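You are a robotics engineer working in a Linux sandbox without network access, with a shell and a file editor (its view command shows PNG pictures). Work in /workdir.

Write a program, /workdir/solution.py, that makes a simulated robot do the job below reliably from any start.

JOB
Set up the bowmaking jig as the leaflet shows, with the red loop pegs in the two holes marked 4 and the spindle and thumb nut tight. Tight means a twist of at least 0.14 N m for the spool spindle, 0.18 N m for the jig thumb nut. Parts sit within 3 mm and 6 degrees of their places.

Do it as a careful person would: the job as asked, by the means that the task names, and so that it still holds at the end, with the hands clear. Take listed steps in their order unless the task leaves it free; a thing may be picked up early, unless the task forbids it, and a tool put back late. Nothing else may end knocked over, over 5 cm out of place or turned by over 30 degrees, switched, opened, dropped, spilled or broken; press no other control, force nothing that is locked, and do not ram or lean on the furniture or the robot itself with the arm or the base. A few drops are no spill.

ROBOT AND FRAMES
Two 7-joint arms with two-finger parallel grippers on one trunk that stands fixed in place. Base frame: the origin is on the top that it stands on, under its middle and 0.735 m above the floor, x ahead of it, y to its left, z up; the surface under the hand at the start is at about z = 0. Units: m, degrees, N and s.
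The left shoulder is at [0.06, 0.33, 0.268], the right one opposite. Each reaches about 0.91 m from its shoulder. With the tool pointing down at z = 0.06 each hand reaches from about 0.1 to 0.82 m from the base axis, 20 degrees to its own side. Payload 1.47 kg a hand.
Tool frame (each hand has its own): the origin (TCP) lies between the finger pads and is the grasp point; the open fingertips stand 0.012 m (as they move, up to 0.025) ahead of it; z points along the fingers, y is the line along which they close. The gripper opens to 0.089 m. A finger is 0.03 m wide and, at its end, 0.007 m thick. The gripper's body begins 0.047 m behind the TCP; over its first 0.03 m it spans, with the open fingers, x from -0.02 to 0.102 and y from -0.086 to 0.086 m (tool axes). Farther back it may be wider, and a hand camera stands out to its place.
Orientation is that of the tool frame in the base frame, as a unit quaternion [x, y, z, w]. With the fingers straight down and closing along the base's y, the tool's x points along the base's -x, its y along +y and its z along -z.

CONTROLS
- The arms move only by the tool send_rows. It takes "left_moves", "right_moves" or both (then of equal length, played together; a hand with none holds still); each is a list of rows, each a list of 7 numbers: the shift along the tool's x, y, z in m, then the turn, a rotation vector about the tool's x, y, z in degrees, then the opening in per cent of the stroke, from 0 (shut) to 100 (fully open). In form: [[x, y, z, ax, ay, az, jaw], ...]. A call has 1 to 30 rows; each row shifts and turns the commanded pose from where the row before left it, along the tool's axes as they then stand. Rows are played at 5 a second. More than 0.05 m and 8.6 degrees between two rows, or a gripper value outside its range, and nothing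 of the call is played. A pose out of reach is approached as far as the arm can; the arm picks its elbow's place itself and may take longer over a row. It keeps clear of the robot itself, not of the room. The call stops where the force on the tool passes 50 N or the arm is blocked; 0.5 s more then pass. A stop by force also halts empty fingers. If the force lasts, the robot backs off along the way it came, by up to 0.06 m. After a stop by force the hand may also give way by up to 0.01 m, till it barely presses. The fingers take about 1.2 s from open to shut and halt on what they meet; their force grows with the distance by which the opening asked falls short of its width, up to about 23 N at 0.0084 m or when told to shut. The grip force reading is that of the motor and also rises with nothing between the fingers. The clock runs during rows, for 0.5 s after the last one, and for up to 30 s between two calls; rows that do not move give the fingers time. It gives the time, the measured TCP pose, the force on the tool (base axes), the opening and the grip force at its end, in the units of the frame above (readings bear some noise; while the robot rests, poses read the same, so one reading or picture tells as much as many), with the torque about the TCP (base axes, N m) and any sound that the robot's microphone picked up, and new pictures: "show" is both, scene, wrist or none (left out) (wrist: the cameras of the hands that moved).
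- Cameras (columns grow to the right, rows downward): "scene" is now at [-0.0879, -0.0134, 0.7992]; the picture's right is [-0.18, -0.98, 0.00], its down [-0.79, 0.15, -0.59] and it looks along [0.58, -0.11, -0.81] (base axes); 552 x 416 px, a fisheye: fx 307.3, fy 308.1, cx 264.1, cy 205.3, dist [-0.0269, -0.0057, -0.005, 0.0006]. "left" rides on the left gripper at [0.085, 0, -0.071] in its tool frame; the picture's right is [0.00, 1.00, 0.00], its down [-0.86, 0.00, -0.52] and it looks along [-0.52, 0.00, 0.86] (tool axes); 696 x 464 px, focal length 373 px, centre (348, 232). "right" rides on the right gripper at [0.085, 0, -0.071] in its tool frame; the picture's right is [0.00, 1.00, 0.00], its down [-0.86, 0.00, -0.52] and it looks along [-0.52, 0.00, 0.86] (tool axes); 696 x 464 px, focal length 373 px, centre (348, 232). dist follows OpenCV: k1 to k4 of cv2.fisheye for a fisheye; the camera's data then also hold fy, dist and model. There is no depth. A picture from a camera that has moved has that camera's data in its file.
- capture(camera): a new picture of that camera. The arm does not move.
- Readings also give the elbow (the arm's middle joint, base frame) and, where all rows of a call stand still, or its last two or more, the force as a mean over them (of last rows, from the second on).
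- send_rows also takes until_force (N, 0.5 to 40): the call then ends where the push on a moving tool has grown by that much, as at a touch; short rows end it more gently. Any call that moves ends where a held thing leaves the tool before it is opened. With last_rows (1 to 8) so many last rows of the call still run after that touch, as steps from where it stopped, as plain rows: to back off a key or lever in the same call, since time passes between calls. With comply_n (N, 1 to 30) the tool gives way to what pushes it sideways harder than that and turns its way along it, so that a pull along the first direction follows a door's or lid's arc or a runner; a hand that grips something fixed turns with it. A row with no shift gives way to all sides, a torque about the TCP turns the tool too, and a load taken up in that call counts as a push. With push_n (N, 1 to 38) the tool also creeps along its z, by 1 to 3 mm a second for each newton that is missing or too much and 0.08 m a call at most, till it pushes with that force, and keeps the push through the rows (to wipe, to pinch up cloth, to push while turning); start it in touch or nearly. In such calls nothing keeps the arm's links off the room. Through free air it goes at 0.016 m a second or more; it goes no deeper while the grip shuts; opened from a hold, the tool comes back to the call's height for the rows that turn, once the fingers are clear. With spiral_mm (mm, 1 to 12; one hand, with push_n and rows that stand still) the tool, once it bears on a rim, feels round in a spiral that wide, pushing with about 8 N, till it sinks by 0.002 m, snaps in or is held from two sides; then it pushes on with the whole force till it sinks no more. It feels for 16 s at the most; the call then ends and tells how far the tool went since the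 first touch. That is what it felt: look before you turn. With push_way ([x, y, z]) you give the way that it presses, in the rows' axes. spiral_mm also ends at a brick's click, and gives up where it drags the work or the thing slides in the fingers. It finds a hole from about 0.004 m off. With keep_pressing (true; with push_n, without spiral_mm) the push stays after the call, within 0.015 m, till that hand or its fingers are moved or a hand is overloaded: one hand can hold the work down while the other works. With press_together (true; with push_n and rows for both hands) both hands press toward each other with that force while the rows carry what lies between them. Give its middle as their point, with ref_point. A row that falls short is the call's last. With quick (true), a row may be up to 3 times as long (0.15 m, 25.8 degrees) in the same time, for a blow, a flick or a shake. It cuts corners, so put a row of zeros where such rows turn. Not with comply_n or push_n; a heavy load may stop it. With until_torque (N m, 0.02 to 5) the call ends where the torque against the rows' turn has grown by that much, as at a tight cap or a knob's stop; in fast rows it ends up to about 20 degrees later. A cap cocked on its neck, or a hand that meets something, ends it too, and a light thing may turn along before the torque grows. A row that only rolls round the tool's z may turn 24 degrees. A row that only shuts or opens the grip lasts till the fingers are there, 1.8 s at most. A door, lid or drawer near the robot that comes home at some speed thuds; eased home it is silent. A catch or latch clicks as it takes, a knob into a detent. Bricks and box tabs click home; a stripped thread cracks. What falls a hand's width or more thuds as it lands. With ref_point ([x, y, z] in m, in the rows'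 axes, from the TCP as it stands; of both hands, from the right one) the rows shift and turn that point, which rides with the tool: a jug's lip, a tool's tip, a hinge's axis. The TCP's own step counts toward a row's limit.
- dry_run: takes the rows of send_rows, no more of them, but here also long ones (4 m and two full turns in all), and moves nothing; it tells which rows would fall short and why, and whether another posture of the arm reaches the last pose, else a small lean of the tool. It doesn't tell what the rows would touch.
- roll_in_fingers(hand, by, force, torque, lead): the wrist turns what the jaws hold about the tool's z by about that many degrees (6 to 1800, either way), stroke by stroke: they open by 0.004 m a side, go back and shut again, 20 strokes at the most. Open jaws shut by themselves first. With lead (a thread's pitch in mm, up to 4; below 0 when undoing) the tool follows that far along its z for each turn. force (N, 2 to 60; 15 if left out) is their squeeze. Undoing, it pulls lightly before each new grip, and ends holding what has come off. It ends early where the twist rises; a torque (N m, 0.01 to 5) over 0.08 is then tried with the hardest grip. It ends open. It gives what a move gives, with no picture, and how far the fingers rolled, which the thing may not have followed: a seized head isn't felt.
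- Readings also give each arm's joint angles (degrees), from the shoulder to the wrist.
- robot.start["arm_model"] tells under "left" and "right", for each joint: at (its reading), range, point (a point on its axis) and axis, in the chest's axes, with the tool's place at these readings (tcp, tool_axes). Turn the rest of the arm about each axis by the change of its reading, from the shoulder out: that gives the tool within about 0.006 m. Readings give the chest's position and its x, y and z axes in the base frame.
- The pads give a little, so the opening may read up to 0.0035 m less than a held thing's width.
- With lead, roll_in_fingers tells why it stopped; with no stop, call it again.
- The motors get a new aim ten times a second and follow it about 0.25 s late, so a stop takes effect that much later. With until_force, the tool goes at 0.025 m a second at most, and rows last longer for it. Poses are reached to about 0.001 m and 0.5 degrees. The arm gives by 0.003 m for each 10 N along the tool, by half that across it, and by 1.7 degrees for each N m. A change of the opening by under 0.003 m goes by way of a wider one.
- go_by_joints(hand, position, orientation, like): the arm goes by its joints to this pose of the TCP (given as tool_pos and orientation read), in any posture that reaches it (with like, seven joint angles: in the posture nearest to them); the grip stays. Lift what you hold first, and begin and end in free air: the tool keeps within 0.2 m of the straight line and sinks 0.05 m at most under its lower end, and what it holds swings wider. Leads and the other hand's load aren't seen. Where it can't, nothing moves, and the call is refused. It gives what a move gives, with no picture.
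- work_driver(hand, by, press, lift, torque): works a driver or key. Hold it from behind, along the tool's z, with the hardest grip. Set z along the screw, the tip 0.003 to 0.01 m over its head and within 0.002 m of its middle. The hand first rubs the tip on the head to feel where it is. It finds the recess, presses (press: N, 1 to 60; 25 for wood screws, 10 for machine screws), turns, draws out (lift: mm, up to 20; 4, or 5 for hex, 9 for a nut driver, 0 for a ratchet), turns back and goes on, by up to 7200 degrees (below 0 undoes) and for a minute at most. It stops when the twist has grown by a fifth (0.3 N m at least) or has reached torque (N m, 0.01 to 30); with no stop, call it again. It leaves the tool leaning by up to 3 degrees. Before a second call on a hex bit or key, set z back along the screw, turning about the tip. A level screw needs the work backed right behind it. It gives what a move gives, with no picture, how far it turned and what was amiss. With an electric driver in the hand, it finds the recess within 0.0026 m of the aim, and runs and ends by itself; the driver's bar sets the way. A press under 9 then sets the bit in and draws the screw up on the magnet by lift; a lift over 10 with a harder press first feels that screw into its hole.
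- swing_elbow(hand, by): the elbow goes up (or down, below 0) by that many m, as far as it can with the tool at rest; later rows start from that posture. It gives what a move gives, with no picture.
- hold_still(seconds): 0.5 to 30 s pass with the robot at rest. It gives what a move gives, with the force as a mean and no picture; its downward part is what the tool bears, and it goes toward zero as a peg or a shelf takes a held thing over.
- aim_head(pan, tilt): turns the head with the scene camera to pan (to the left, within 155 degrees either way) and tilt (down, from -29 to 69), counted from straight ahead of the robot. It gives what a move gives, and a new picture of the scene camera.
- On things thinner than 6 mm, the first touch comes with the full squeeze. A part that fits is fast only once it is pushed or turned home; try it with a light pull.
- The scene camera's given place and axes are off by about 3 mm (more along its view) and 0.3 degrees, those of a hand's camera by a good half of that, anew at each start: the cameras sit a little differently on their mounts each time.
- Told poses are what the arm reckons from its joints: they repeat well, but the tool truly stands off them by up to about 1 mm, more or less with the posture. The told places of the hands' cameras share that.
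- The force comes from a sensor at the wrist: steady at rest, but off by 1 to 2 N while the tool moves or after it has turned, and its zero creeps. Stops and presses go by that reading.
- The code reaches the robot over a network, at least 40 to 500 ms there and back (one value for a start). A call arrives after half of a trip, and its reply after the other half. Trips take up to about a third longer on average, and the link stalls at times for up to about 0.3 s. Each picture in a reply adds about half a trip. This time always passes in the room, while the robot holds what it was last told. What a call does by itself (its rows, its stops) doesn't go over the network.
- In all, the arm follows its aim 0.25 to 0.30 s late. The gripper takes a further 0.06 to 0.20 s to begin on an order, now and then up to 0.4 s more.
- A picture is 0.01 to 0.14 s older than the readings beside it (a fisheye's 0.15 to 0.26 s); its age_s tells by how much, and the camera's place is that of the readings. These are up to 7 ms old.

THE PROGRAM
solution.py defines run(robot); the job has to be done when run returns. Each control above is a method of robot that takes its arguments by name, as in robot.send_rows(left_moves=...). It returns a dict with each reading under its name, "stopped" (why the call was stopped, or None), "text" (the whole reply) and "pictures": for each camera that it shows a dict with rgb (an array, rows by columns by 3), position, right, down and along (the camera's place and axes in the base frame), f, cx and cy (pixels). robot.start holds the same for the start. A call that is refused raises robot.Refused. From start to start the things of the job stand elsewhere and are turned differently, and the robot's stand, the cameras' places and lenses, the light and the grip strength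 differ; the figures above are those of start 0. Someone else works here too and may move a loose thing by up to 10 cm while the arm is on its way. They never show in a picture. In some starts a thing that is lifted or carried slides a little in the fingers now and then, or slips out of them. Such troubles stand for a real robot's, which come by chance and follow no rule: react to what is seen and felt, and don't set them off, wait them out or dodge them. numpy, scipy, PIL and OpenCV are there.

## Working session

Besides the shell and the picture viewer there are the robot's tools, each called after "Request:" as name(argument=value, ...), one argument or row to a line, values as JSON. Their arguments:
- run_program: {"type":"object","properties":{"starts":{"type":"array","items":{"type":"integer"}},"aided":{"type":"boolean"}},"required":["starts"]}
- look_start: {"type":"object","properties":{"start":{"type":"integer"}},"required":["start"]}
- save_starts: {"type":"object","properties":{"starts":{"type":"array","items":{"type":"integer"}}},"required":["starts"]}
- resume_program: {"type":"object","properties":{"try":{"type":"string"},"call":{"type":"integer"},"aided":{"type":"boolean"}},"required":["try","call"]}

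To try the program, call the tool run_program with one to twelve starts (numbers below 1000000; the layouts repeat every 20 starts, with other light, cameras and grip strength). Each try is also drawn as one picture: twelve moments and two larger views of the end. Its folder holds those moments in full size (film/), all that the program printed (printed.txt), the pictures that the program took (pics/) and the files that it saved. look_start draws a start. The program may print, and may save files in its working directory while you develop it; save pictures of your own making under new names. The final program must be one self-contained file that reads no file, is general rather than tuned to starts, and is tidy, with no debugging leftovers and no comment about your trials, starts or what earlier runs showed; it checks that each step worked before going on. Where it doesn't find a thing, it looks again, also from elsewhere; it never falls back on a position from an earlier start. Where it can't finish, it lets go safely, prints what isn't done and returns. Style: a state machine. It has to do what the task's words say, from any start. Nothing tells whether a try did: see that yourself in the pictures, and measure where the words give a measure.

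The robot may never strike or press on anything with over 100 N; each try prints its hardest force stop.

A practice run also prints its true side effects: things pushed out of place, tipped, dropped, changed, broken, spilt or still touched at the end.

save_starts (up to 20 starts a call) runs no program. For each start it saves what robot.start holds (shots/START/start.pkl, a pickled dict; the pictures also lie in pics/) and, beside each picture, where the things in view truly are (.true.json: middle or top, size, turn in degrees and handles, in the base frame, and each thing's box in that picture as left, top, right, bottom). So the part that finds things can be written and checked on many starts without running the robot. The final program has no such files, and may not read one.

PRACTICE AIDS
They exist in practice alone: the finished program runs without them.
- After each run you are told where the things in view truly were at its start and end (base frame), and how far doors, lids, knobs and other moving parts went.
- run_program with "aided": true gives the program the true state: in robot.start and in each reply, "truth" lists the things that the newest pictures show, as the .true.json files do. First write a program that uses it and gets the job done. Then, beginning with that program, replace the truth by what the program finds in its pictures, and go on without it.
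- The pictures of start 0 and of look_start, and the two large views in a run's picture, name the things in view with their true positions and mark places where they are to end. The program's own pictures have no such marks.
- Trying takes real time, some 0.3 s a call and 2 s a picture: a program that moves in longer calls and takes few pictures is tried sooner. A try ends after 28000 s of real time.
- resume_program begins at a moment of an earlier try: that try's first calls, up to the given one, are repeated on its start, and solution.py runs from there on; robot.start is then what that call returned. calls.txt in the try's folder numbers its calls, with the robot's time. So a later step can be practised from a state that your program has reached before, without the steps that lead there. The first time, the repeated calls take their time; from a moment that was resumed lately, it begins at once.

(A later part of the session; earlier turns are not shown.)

Request:
run_program(
  starts=[120,122,123,126,127,129,130,131,135,137],
  aided=true,
)

```text
start 120: the program ran to its end; ended at 2015 s after 848 calls; force stops 0; side effects: none; picture: runs/028_start120/film.png
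truly, at the start (base frame, m): tall dowel middle [0.481, 0.31, 0.072], turned -90.0 degrees; tall dowel middle [0.481, 0.25, 0.072], turned -90.0 degrees; loop peg middle [0.311, 0.18, 0.047], turned -90.0 degrees; loop peg middle [0.311, 0.12, 0.047], turned -90.0 degrees; wide ribbon spool middle [0.293, -0.16, 0.03], turned -1.0 degrees; tension washer middle [0.514, -0.234, 0.014], turned -163.0 degrees; spool spindle middle [0.516, -0.331, 0.047], turned 6.0 degrees; jig thumb nut middle [0.426, -0.345, 0.015], turned 78.0 degrees; bowmaking jig middle [0.43, -0.01, 0.027], turned -90.0 degrees; jig project board middle [0.498, -0.01, 0.015], turned -90.0 degrees; leaflet middle [0.684, -0.01, 0.142], turned -90.0 degrees
truly, at the end (base frame, m): tall dowel middle [0.421, 0.03, 0.078], turned -75.0 degrees; loop peg middle [0.43, 0.132, 0.053], turned -60.0 degrees; loop peg middle [0.429, -0.072, 0.053], turned -149.0 degrees; wide ribbon spool middle [0.43, -0.155, 0.071], turned -36.0 degrees; tension washer middle [0.429, -0.155, 0.097], turned 176.0 degrees; spool spindle middle [0.429, -0.155, 0.074], turned 65.0 degrees; jig thumb nut middle [0.429, -0.155, 0.107], turned -56.0 degrees; thin jute mesh roll middle [0.638, 0.57, 0.031], turned 0.0 degrees
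MEASURE: DROPPED spindle
FLIP
ENGAGE: the thumb nut does not catch on the thread this way up
SET_DOWN: the part slipped out of the fingers
The jig is set up.

start 122: the program ran to its end; ended at 1528 s after 665 calls; force stops 0; side effects: none; picture: runs/028_start122/film.png
truly, at the start (base frame, m): tall dowel middle [0.481, 0.21, 0.072], turned -90.0 degrees; tall dowel middle [0.481, 0.15, 0.072], turned -90.0 degrees; loop peg middle [0.311, 0.08, 0.047], turned -90.0 degrees; loop peg middle [0.311, 0.02, 0.047], turned -90.0 degrees; wide ribbon spool middle [0.299, -0.38, 0.03], turned 144.0 degrees; tension washer middle [0.539, -0.109, 0.014], turned 58.0 degrees; spool spindle middle [0.258, -0.223, 0.047], turned 87.0 degrees; jig thumb nut middle [0.266, -0.023, 0.015], turned 135.0 degrees; bowmaking jig middle [0.43, -0.11, 0.027], turned -90.0 degrees; jig project board middle [0.498, -0.11, 0.015], turned -90.0 degrees; leaflet middle [0.684, -0.11, 0.142], turned -90.0 degrees
truly, at the end (base frame, m): tall dowel middle [0.439, -0.07, 0.078], turned 176.0 degrees; tall dowel middle [0.421, -0.07, 0.078], turned -60.0 degrees; loop peg middle [0.43, 0.031, 0.053], turned -63.0 degrees; loop peg middle [0.43, -0.172, 0.053], turned -150.0 degrees; wide ribbon spool middle [0.43, -0.255, 0.071], turned 153.0 degrees; tension washer middle [0.429, -0.255, 0.097], turned -23.0 degrees; spool spindle middle [0.429, -0.255, 0.074], turned 57.0 degrees; jig thumb nut middle [0.429, -0.255, 0.107], turned -150.0 degrees; thin jute mesh roll middle [0.638, 0.47, 0.031], turned 0.0 degrees
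MEASURE: DROPPED dowel
FLIP
SET_DOWN: the part slipped out of the fingers
The jig is set up.

start 123: the program ran to its end; ended at 1498 s after 648 calls; force stops 0; side effects: none; picture: runs/028_start123/film.png
truly, at the start (base frame, m): tall dowel middle [0.481, 0.36, 0.072], turned -90.0 degrees; tall dowel middle [0.481, 0.3, 0.072], turned -90.0 degrees; loop peg middle [0.311, 0.23, 0.047], turned -90.0 degrees; loop peg middle [0.311, 0.17, 0.047], turned -90.0 degrees; wide ribbon spool middle [0.399, -0.216, 0.03], turned -14.0 degrees; tension washer middle [0.278, -0.277, 0.014], turned 101.0 degrees; spool spindle middle [0.544, -0.021, 0.047], turned -56.0 degrees; jig thumb nut middle [0.352, -0.051, 0.015], turned -171.0 degrees; bowmaking jig middle [0.431, 0.04, 0.027], turned -90.0 degrees; jig project board middle [0.498, 0.04, 0.015], turned -90.0 degrees; leaflet middle [0.684, 0.04, 0.142], turned -90.0 degrees
truly, at the end (base frame, m): tall dowel middle [0.421, 0.08, 0.078], turned -165.0 degrees; tall dowel middle [0.439, 0.08, 0.078], turned -169.0 degrees; loop peg middle [0.431, 0.181, 0.053], turned -76.0 degrees; loop peg middle [0.429, -0.022, 0.053], turned 34.0 degrees; wide ribbon spool middle [0.43, -0.106, 0.071], turned -33.0 degrees; tension washer middle [0.429, -0.105, 0.097], turned 81.0 degrees; spool spindle middle [0.429, -0.105, 0.074], turned -104.0 degrees; jig thumb nut middle [0.429, -0.105, 0.107], turned -16.0 degrees; thin jute mesh roll middle [0.638, 0.62, 0.031], turned 0.0 degrees; bowmaking jig middle [0.43, 0.04, 0.027], turned -90.0 degrees
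MEASURE: DROPPED dowel
MEASURE: DROPPED loop peg
MEASURE: DROPPED spindle
The jig is set up.

start 126: the program ran to its end; ended at 2261 s after 928 calls; force stops 0; side effects: none; picture: runs/028_start126/film.png
truly, at the start (base frame, m): tall dowel middle [0.43, 0.31, 0.072], turned -90.0 degrees; tall dowel middle [0.43, 0.25, 0.072], turned -90.0 degrees; loop peg middle [0.26, 0.18, 0.047], turned -90.0 degrees; loop peg middle [0.26, 0.12, 0.047], turned -90.0 degrees; wide ribbon spool middle [0.355, -0.275, 0.03], turned 166.0 degrees; tension washer middle [0.265, 0.232, 0.014], turned 6.0 degrees; spool spindle middle [0.088, -0.182, 0.011], turned -138.0 degrees; jig thumb nut middle [0.241, -0.219, 0.015], turned -41.0 degrees; bowmaking jig middle [0.38, -0.01, 0.027], turned -90.0 degrees; jig project board middle [0.448, -0.01, 0.015], turned -90.0 degrees; leaflet middle [0.634, -0.01, 0.142], turned -90.0 degrees
truly, at the end (base frame, m): tall dowel middle [0.389, 0.03, 0.078], turned -61.0 degrees; tall dowel middle [0.371, 0.03, 0.078], turned -75.0 degrees; loop peg middle [0.381, 0.131, 0.053], turned -34.0 degrees; loop peg middle [0.38, -0.072, 0.053], turned -149.0 degrees; wide ribbon spool middle [0.381, -0.155, 0.071], turned 157.0 degrees; tension washer middle [0.38, -0.154, 0.097], turned -77.0 degrees; spool spindle middle [0.38, -0.155, 0.074], turned -165.0 degrees; jig thumb nut middle [0.38, -0.155, 0.107], turned -2.0 degrees; thin jute mesh roll middle [0.588, 0.57, 0.031], turned 0.0 degrees
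MEASURE: DROPPED loop peg
SET_DOWN: left hand would fall short: row 7, 8, 9, 10, 11, 12, 13, 14 (row 7: joint 2, 7 at its end (1 is at the shoulder); short by 0.02 m 
FLIP
ENGAGE: the thumb nut does not catch on the thread this way up
The jig is set up.

start 127: the program ran to its end; ended at 1637 s after 636 calls; force stops 0; side effects: none; picture: runs/028_start127/film.png
truly, at the start (base frame, m): tall dowel middle [0.48, 0.31, 0.072], turned -90.0 degrees; tall dowel middle [0.48, 0.25, 0.072], turned -90.0 degrees; loop peg middle [0.31, 0.18, 0.047], turned -90.0 degrees; loop peg middle [0.31, 0.12, 0.047], turned -90.0 degrees; wide ribbon spool middle [0.534, -0.169, 0.03], turned -105.0 degrees; tension washer middle [0.294, -0.256, 0.014], turned -136.0 degrees; spool spindle middle [0.44, -0.321, 0.047], turned 36.0 degrees; jig thumb nut middle [0.237, -0.12, 0.015], turned 110.0 degrees; bowmaking jig middle [0.43, -0.01, 0.027], turned -90.0 degrees; jig project board middle [0.498, -0.01, 0.015], turned -90.0 degrees; leaflet middle [0.684, -0.01, 0.142], turned -90.0 degrees
truly, at the end (base frame, m): tall dowel middle [0.439, 0.03, 0.078], turned -11.0 degrees; tall dowel middle [0.421, 0.03, 0.078], turned -75.0 degrees; loop peg middle [0.43, 0.131, 0.053], turned -61.0 degrees; loop peg middle [0.43, -0.071, 0.053], turned -148.0 degrees; wide ribbon spool middle [0.431, -0.155, 0.071], turned 176.0 degrees; tension washer middle [0.43, -0.154, 0.097], turned -153.0 degrees; spool spindle middle [0.43, -0.155, 0.074], turned 48.0 degrees; jig thumb nut middle [0.43, -0.155, 0.107], turned 43.0 degrees; thin jute mesh roll middle [0.638, 0.57, 0.031], turned 0.0 degrees
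MEASURE: DROPPED dowel
MEASURE: DROPPED spindle
The jig is set up.

start 129: the program ran to its end; ended at 1626 s after 690 calls; force stops 0; side effects: none; picture: runs/028_start129/film.png
truly, at the start (base frame, m): tall dowel middle [0.481, 0.31, 0.072], turned -90.0 degrees; tall dowel middle [0.481, 0.25, 0.072], turned -90.0 degrees; loop peg middle [0.311, 0.18, 0.047], turned -90.0 degrees; loop peg middle [0.311, 0.12, 0.047], turned -90.0 degrees; wide ribbon spool middle [0.418, -0.256, 0.03], turned 118.0 degrees; tension washer middle [0.538, 0.026, 0.014], turned -64.0 degrees; spool spindle middle [0.53, -0.104, 0.047], turned 129.0 degrees; jig thumb nut middle [0.465, -0.381, 0.015], turned -80.0 degrees; bowmaking jig middle [0.43, -0.01, 0.027], turned -90.0 degrees; jig project board middle [0.498, -0.01, 0.015], turned -90.0 degrees; leaflet middle [0.684, -0.01, 0.142], turned -90.0 degrees
truly, at the end (base frame, m): tall dowel middle [0.439, 0.03, 0.078], turned -90.0 degrees; tall dowel middle [0.421, 0.03, 0.078], turned -138.0 degrees; loop peg middle [0.431, 0.132, 0.053], turned 124.0 degrees; loop peg middle [0.43, -0.072, 0.053], turned 124.0 degrees; wide ribbon spool middle [0.431, -0.155, 0.071], turned 91.0 degrees; tension washer middle [0.43, -0.155, 0.097], turned -152.0 degrees; spool spindle middle [0.43, -0.155, 0.074], turned 84.0 degrees; jig thumb nut middle [0.43, -0.155, 0.107], turned -106.0 degrees; thin jute mesh roll middle [0.638, 0.57, 0.031], turned 0.0 degrees
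MEASURE: DROPPED dowel
MEASURE: DROPPED loop peg
MEASURE: DROPPED loop peg
The jig is set up.

start 130: the program ran to its end; ended at 2061 s after 895 calls; force stops 0; side effects: none; picture: runs/028_start130/film.png
truly, at the start (base frame, m): tall dowel middle [0.431, 0.36, 0.072], turned -90.0 degrees; tall dowel middle [0.431, 0.3, 0.072], turned -90.0 degrees; loop peg middle [0.261, 0.23, 0.047], turned -90.0 degrees; loop peg middle [0.261, 0.17, 0.047], turned -90.0 degrees; wide ribbon spool middle [0.481, -0.081, 0.03], turned 152.0 degrees; tension washer middle [0.314, -0.333, 0.014], turned -85.0 degrees; spool spindle middle [0.504, 0.003, 0.047], turned 23.0 degrees; jig thumb nut middle [0.219, 0.145, 0.015], turned -88.0 degrees; bowmaking jig middle [0.381, 0.04, 0.027], turned -90.0 degrees; jig project board middle [0.448, 0.04, 0.015], turned -90.0 degrees; leaflet middle [0.634, 0.04, 0.142], turned -90.0 degrees
truly, at the end (base frame, m): tall dowel middle [0.389, 0.08, 0.078], turned -100.0 degrees; tall dowel middle [0.371, 0.08, 0.078], turned -61.0 degrees; loop peg middle [0.38, 0.182, 0.053], turned -156.0 degrees; loop peg middle [0.38, -0.021, 0.053], turned -168.0 degrees; wide ribbon spool middle [0.38, -0.104, 0.071], turned 56.0 degrees; tension washer middle [0.38, -0.105, 0.097], turned -91.0 degrees; spool spindle middle [0.38, -0.105, 0.074], turned -52.0 degrees; jig thumb nut middle [0.38, -0.105, 0.107], turned 120.0 degrees; thin jute mesh roll middle [0.588, 0.62, 0.031], turned 0.0 degrees; bowmaking jig middle [0.38, 0.04, 0.027], turned -90.0 degrees
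MEASURE: DROPPED loop peg
MEASURE: the part slipped out of the fingers
FLIP
ENGAGE: the thumb nut does not catch on the thread this way up
PICK: the part slipped out of the fingers
The jig is set up.

start 131: the program ran to its end; ended at 2717 s after 1127 calls; force stops 0; side effects: none; picture: runs/028_start131/film.png
truly, at the start (base frame, m): tall dowel middle [0.431, 0.36, 0.072], turned -90.0 degrees; tall dowel middle [0.431, 0.3, 0.072], turned -90.0 degrees; loop peg middle [0.261, 0.23, 0.047], turned -90.0 degrees; loop peg middle [0.261, 0.17, 0.047], turned -90.0 degrees; wide ribbon spool middle [0.289, -0.251, 0.03], turned 149.0 degrees; tension washer middle [0.306, -0.338, 0.014], turned -106.0 degrees; spool spindle middle [0.363, -0.302, 0.047], turned 145.0 degrees; jig thumb nut middle [0.156, -0.036, 0.013], turned -45.0 degrees; bowmaking jig middle [0.381, 0.04, 0.027], turned -90.0 degrees; jig project board middle [0.448, 0.04, 0.015], turned -90.0 degrees; leaflet middle [0.634, 0.04, 0.142], turned -90.0 degrees
truly, at the end (base frame, m): tall dowel middle [0.389, 0.08, 0.078], turned -90.0 degrees; tall dowel middle [0.371, 0.08, 0.078], turned -113.0 degrees; loop peg middle [0.38, 0.181, 0.053], turned -60.0 degrees; loop peg middle [0.381, -0.022, 0.053], turned -34.0 degrees; wide ribbon spool middle [0.38, -0.105, 0.071], turned 131.0 degrees; tension washer middle [0.38, -0.106, 0.097], turned -131.0 degrees; spool spindle middle [0.38, -0.105, 0.074], turned 153.0 degrees; jig thumb nut middle [0.381, -0.105, 0.107], turned 89.0 degrees; bowmaking jig middle [0.38, 0.04, 0.027], turned -90.0 degrees; jig project board middle [0.448, 0.04, 0.015], turned -90.0 degrees; leaflet middle [0.634, 0.04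, 0.142], turned -90.0 degrees; thin jute mesh roll middle [0.588, 0.62, 0.031], turned 0.0 degrees
MEASURE: DROPPED loop peg
PICK: the fingers met something on the way down
FLIP
PICK: the part slipped out of the fingers
ENGAGE: the thumb nut does not catch on the thread this way up
SET_DOWN: the part slipped out of the fingers
MEASURE: the part slipped out of the fingers
TIGHTEN: the thumb nut does not get tight
SCREW: the thread does not take
SCREW: the thread does not take
TIME CAP

start 135: the program ran to its end; ended at 1461 s after 686 calls; force stops 0; side effects: none; picture: runs/028_start135/film.png
truly, at the start (base frame, m): tall dowel middle [0.481, 0.26, 0.072], turned -90.0 degrees; tall dowel middle [0.481, 0.2, 0.072], turned -90.0 degrees; loop peg middle [0.311, 0.13, 0.047], turned -90.0 degrees; loop peg middle [0.311, 0.07, 0.047], turned -90.0 degrees; wide ribbon spool middle [0.397, -0.303, 0.03], turned 89.0 degrees; tension washer middle [0.217, 0.023, 0.014], turned 2.0 degrees; spool spindle middle [0.217, -0.216, 0.047], turned 161.0 degrees; jig thumb nut middle [0.533, -0.188, 0.015], turned 162.0 degrees; bowmaking jig middle [0.43, -0.06, 0.027], turned -90.0 degrees; jig project board middle [0.498, -0.06, 0.015], turned -90.0 degrees; leaflet middle [0.684, -0.06, 0.142], turned -90.0 degrees
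truly, at the end (base frame, m): tall dowel middle [0.44, -0.02, 0.078], turned -76.0 degrees; tall dowel middle [0.422, -0.02, 0.078], turned -75.0 degrees; loop peg middle [0.431, 0.082, 0.053], turned -45.0 degrees; loop peg middle [0.431, -0.121, 0.053], turned 142.0 degrees; wide ribbon spool middle [0.432, -0.205, 0.071], turned 90.0 degrees; tension washer middle [0.431, -0.205, 0.097], turned -59.0 degrees; spool spindle middle [0.431, -0.205, 0.074], turned -145.0 degrees; jig thumb nut middle [0.556, -0.201, 0.015], turned -179.0 degrees; thin jute mesh roll middle [0.638, 0.52, 0.031], turned 0.0 degrees
MEASURE: DROPPED loop peg
FLIP
CHOOSE: the thumb nut cannot be gripped where it is
Not done: thumb nut tight on the spindle.

start 137: the program ran to its end; ended at 1969 s after 843 calls; force stops 0; side effects: none; picture: runs/028_start137/film.png
truly, at the start (base frame, m): tall dowel middle [0.431, 0.31, 0.072], turned -90.0 degrees; tall dowel middle [0.431, 0.25, 0.072], turned -90.0 degrees; loop peg middle [0.261, 0.18, 0.047], turned -90.0 degrees; loop peg middle [0.261, 0.12, 0.047], turned -90.0 degrees; wide ribbon spool middle [0.215, -0.254, 0.03], turned 105.0 degrees; tension washer middle [0.493, -0.139, 0.014], turned 178.0 degrees; spool spindle middle [0.386, -0.279, 0.047], turned -173.0 degrees; jig thumb nut middle [0.344, -0.232, 0.015], turned -175.0 degrees; bowmaking jig middle [0.38, -0.01, 0.027], turned -90.0 degrees; leaflet middle [0.634, -0.01, 0.142], turned -90.0 degrees; jig project board middle [0.448, -0.01, 0.015], turned -90.0 degrees
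truly, at the end (base frame, m): tall dowel middle [0.389, 0.03, 0.078], turned 35.0 degrees; tall dowel middle [0.371, 0.03, 0.078], turned -74.0 degrees; loop peg middle [0.381, 0.131, 0.053], turned 78.0 degrees; loop peg middle [0.38, -0.072, 0.053], turned -148.0 degrees; wide ribbon spool middle [0.381, -0.155, 0.071], turned 116.0 degrees; tension washer middle [0.38, -0.155, 0.097], turned 83.0 degrees; spool spindle middle [0.38, -0.155, 0.074], turned -166.0 degrees; jig thumb nut middle [0.38, -0.155, 0.107], turned -122.0 degrees; thin jute mesh roll middle [0.588, 0.57, 0.031], turned 0.0 degrees
MEASURE: DROPPED dowel
MEASURE: DROPPED loop peg
MEASURE: DROPPED spindle
The jig is set up.
```

```bash
cd /workdir/dev; f() { n=$(grep -n "$2" ../runs/028_start$1/log.txt | tail -1 | cut -d: -f1); tail -n +$n ../runs/028_start$1/log.txt | grep "plan \|PRINT\|shut\|ease\|touch\|search\|roll\|push" | sed 's/  */ /g; s/.yaw/yaw/g; s/\.0\b//g' | cut -c1-140 | head -$3; }; f 131 "Done: washer" 62; echo; f 135 "Done: washer" 16
```

```text
[1163s c538] PRINT Done: washer on the spool.
[1163s c538] plan ('left', yaw 4 tilt 5 w26+14', 'grip', [0, -0, 24], False, [0.241, -0.074, 0.022], yaw -90 tilt 45') 3.5s
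[1186s c550] search thumb nut [0.6] ['[ 0.155 -0.036 0.013] t40 e-t [-0.6 0.3 -0.2] tilt 39'] 0.6s
[1186s c550] plan ('left', yaw 1 tilt 20 w26+14', 'grip', [11, 0, 21], False, [0.241, -0.074, 0.024], yaw -90 tilt 15') 1.9s
[1194s c554] search thumb nut [0.57] ['[ 0.155 -0.036 0.012] t40 e-t [-1. 0.3 -0.8] tilt 39'] 1.7s
[1207s c562] shut 0.0248 21.8
[1220s c569] touch [-0.2 -0.7 7.1] z 0.0387 foot [-140.1 29. -12.5] F [0.1 0.3 0.3]
[1223s c571] plan ('right', yaw 90 tilt 45 w26+14', 'grip', [-6, 0, 21], False, [0.263, 0.044, 0.018], yaw 60 tilt 15') 0.3s
[1243s c584] search thumb nut [0.48] ['[ 0.244 -0.078 0.022] t90 e-t [-0.7 0.5 0.7] tilt 90'] 0.5s
[1243s c584] plan ('right', yaw 91 tilt 30 w26+14', 'grip', [-0, -0, 21], False, [0.263, 0.044, 0.018], yaw 60 tilt 15') 0.3s
[1250s c588] search thumb nut [0.45] ['[ 0.244 -0.077 0.022] t90 e-t [-0.8 1. 0.7] tilt 90'] 1.1s
[1262s c596] shut 0.026 22.3
[1265s c598] PRINT PICK: the part slipped out of the fingers
[1301s c628] search thumb nut [0.47] ['[ 0.24 -0.075 0.022] t90 e-t [0.3 0.2 0.7] tilt 90'] 4.0s
[1301s c628] plan ('right', yaw 93 tilt 30 w26+14', 'grip', [0, 0, 21], False, [0.263, 0.044, 0.018], yaw 60 tilt 15') 0.5s
[1324s c639] search thumb nut [0.47] ['[ 0.239 -0.075 0.022] t90 e-t [-0.9 -0.2 0.7] tilt 90'] 0.5s
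[1324s c639] plan ('right', yaw 94 tilt 30 w26+14', 'grip', [-0, 0, 21], False, [0.263, 0.044, 0.018], yaw 60 tilt 15') 0.2s
[1331s c643] search thumb nut [0.43] ['[ 0.239 -0.075 0.022] t90 e-t [-1.1 0. 0.7] tilt 90'] 1.2s
[1343s c651] shut 0.026 21.9
[1361s c659] touch [-0.1 -0.2 8. ] z 0.0422 foot [-116.3 146.9 -18. ] F [0.2 0.2 0.3]
[1364s c661] plan ('right', yaw 60 tilt 30 w26+14', 'grip', [-0, -0, 21], False, [0.463, -0.219, 0.012], yaw 30 tilt 0') 0.9s
[1379s c672] search thumb nut [0.56] ['[0.265 0.047 0.015] t0 e-t [-0.4 0.3 0. ] tilt 180'] 0.5s
[1379s c672] plan ('right', yaw 60 tilt 0 w26+14', 'grip', [-0, 0, 21], True, [0.379, -0.104, 0.101], yaw 0 tilt 0') 0.6s
[1387s c677] search thumb nut [0.58] ['[0.265 0.047 0.015] t0 e-t [-0.4 0.1 0. ] tilt 180'] 1.3s
[1399s c685] shut 0.026 21.7
[1419s c694] touch [ 0.5 0.6 11.9] z 0.1374 foot [ 0.4 -9.5 74.9] F [ 0. -0.1 0.3]
[1430s c703] ease 7 foot [ 0.4 -0.4 72.9] F [ 0.3 -0.7 -0.1] 
[1432s c704] ease 4.9 foot [ 0.4 -0.6 68.1] F [ 0. -0.2 -0.6] 
[1433s c705] PRINT ENGAGE: the thumb nut does not catch on the thread this way up
[1450s c711] touch [0.3 0.3 7.7] z 0.0353 foot [ 82.1 -115.7 -27.1] F [-0.2 -0.3 0.2]
[1487s c742] search thumb nut [0.42] ['[ 0.462 -0.219 0.015] t0 e-t [-0.4 1.4 0. ] tilt 180'] 2.4s
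[1487s c742] plan ('right', yaw -2 tilt 60 w26+14', 'grip', [-11, 0, 22], False, [0.448, -0.339, 0.024], yaw 0 tilt 15') 3.8s
[1512s c753] search thumb nut [0.6] ['[ 0.461 -0.219 0.015] t0 e-t [-0.9 1.2 0. ] tilt 180'] 0.7s
[1512s c753] plan ('right', yaw 34 tilt 60 w26+14', 'grip', [-11, 0, 22], False, [0.448, -0.339, 0.024], yaw 0 tilt 15') 2.3s
[1521s c757] search thumb nut [0.58] ['[ 0.461 -0.219 0.015] t0 e-t [-0.9 1.3 0. ] tilt 180'] 0.9s
[1532s c765] shut 0.026 21.4
[1546s c772] touch [0.2 0.2 7.6] z 0.0418 foot [ 68.2 -235.8 -12. ] F [-0.1 0.1 0.1]
[1549s c774] plan ('right', yaw -0 tilt 45 w26+14', 'grip', [-6, 0, 21], False, [0.486, -0.259, 0.018], yaw 0 tilt 15') 0.4s
[1563s c785] search thumb nut [0.44] ['[ 0.445 -0.339 0.022] t90 e-t [-0.4 0.4 0.7] tilt 90'] 0.6s
[1563s c785] plan ('right', yaw 0 tilt 30 w26+14', 'grip', [0, 0, 21], False, [0.486, -0.259, 0.018], yaw 0 tilt 15') 0.3s
[1569s c789] search thumb nut [0.4] ['[ 0.444 -0.338 0.022] t90 e-t [-0.5 1.3 0.7] tilt 90'] 1.3s
[1581s c797] shut 0.026 21.8
[1588s c801] PRINT SET_DOWN: the part slipped out of the fingers
[1620s c830] search thumb nut [0.58] ['[ 0.481 -0.292 0.015] t0 e-t [-2.3 0.9 0. ] tilt 0'] 2.1s
[1620s c830] plan ('right', yaw -92 tilt 60 w26+14', 'grip', [-11, 0, 22], False, [0.407, -0.217, 0.024], yaw 30 tilt 15') 5.7s
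[1643s c840] search thumb nut [0.57] ['[ 0.482 -0.292 0.015] t0 e-t [-1.2 1.4 0. ] tilt 0'] 0.6s
[1643s c840] plan None 3.6s
[1643s c840] plan ('left', yaw -33 tilt 60 w26+14', 'grip', [-11, 0, 22], False, [0.224, -0.085, 0.024], yaw -60 tilt 15') 4.8s
[1643s c840] plan ('left', yaw -33 tilt 60 w26+14', 'grip', [-11, 0, 22], False, [0.224, -0.085, 0.024], yaw -60 tilt 15') 5.3s
[1681s c853] search thumb nut [0.55] ['[ 0.482 -0.292 0.015] t0 e-t [-0.6 1.4 0. ] tilt 0'] 0.7s
[1681s c853] plan ('left', yaw -29 tilt 60 w26+14', 'grip', [-11, 0, 22], False, [0.224, -0.085, 0.024], yaw -60 tilt 15') 4.0s
[1694s c858] search thumb nut [0.57] ['[ 0.482 -0.292 0.015] t0 e-t [-0.6 1.2 0. ] tilt 0'] 1.1s
[1702s c862] shut 0.0257 22.1
[1725s c870] touch [-0.1 -0.3 8.6] z 0.0425 foot [-157.1 18.6 -10.9] F [1. 0. 0.9]
[1728s c872] plan ('left', yaw -60 tilt 60 w26+14', 'grip', [-6, 0, 21], False, [0.263, 0.036, 0.018], yaw -60 tilt 0') 0.5s
[1744s c883] search thumb nut [0.52] ['[ 0.22 -0.084 0.022] t90 e-t [0.3 0. 0.7] tilt 90'] 0.6s
[1744s c883] plan ('left', yaw -61 tilt 30 w26+14', 'grip', [0, -0, 21], False, [0.263, 0.036, 0.018], yaw -60 tilt 15') 0.6s
[1752s c887] search thumb nut [0.5] ['[ 0.22 -0.084 0.022] t90 e-t [0.3 0.3 0.7] tilt 90'] 1.0s
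[1764s c895] shut 0.026 22.2
[1779s c903] touch [ 0.4 -0.5 8.4] z 0.0435 foot [-118. 139.9 -17.6] F [-0.2 0.2 0.1]
[1782s c905] plan ('left', yaw -60 tilt 30 w26+14', 'grip', [0, -0, 21], False, [0.222, -0.082, 0.012], yaw -60 tilt 0') 0.7s
[1797s c916] search thumb nut [0.64] ['[0.264 0.033 0.015] t0 e-t [-0.6 0.6 0. ] tilt 180'] 0.6s

[979s c458] PRINT Done: washer on the spool.
[979s c458] plan ('right', yaw 83 tilt 60 w26+5', 'grip', [-11, 0, 24], False, [0.477, -0.318, 0.024], yaw 0 tilt 15') 6.8s
[999s c467] search thumb nut [0.64] ['[ 0.533 -0.187 0.015] t0 e-t [0.1 1.3 0. ] tilt 0'] 0.7s
[999s c467] plan None 4.4s
[999s c467] plan None 8.2s
[999s c467] push ('right', array([ 0.521, -0.215, 0.036]), yaw 0', array([0. , 0.03, 0. ])) 0.2s
[1015s c468] shut 0 14.1
[1030s c477] touch [ -0. -24.7 0.6] z 0.0369 foot None F [0.3 0.4 0. ]
[1047s c489] search thumb nut [0.65] ['[ 0.533 -0.186 0.015] t0 e-t [0.1 1.6 0. ] tilt 0'] 0.7s
[1047s c489] plan None 4.4s
[1047s c489] plan None 7.7s
[1047s c489] push ('right', array([ 0.522, -0.158, 0.036]), yaw -0', array([-0. , -0.03, 0. ])) 0.1s
[1063s c490] shut 0 16.9
[1077s c499] touch [-0.5 20.9 0.4] z 0.0367 foot None F [ 0.1 -0.2 -0.6]
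[1095s c511] search thumb nut [0.65] ['[ 0.534 -0.189 0.015] t0 e-t [0.5 1.1 0. ] tilt 0'] 0.6s
[1095s c511] plan None 4.3s
```

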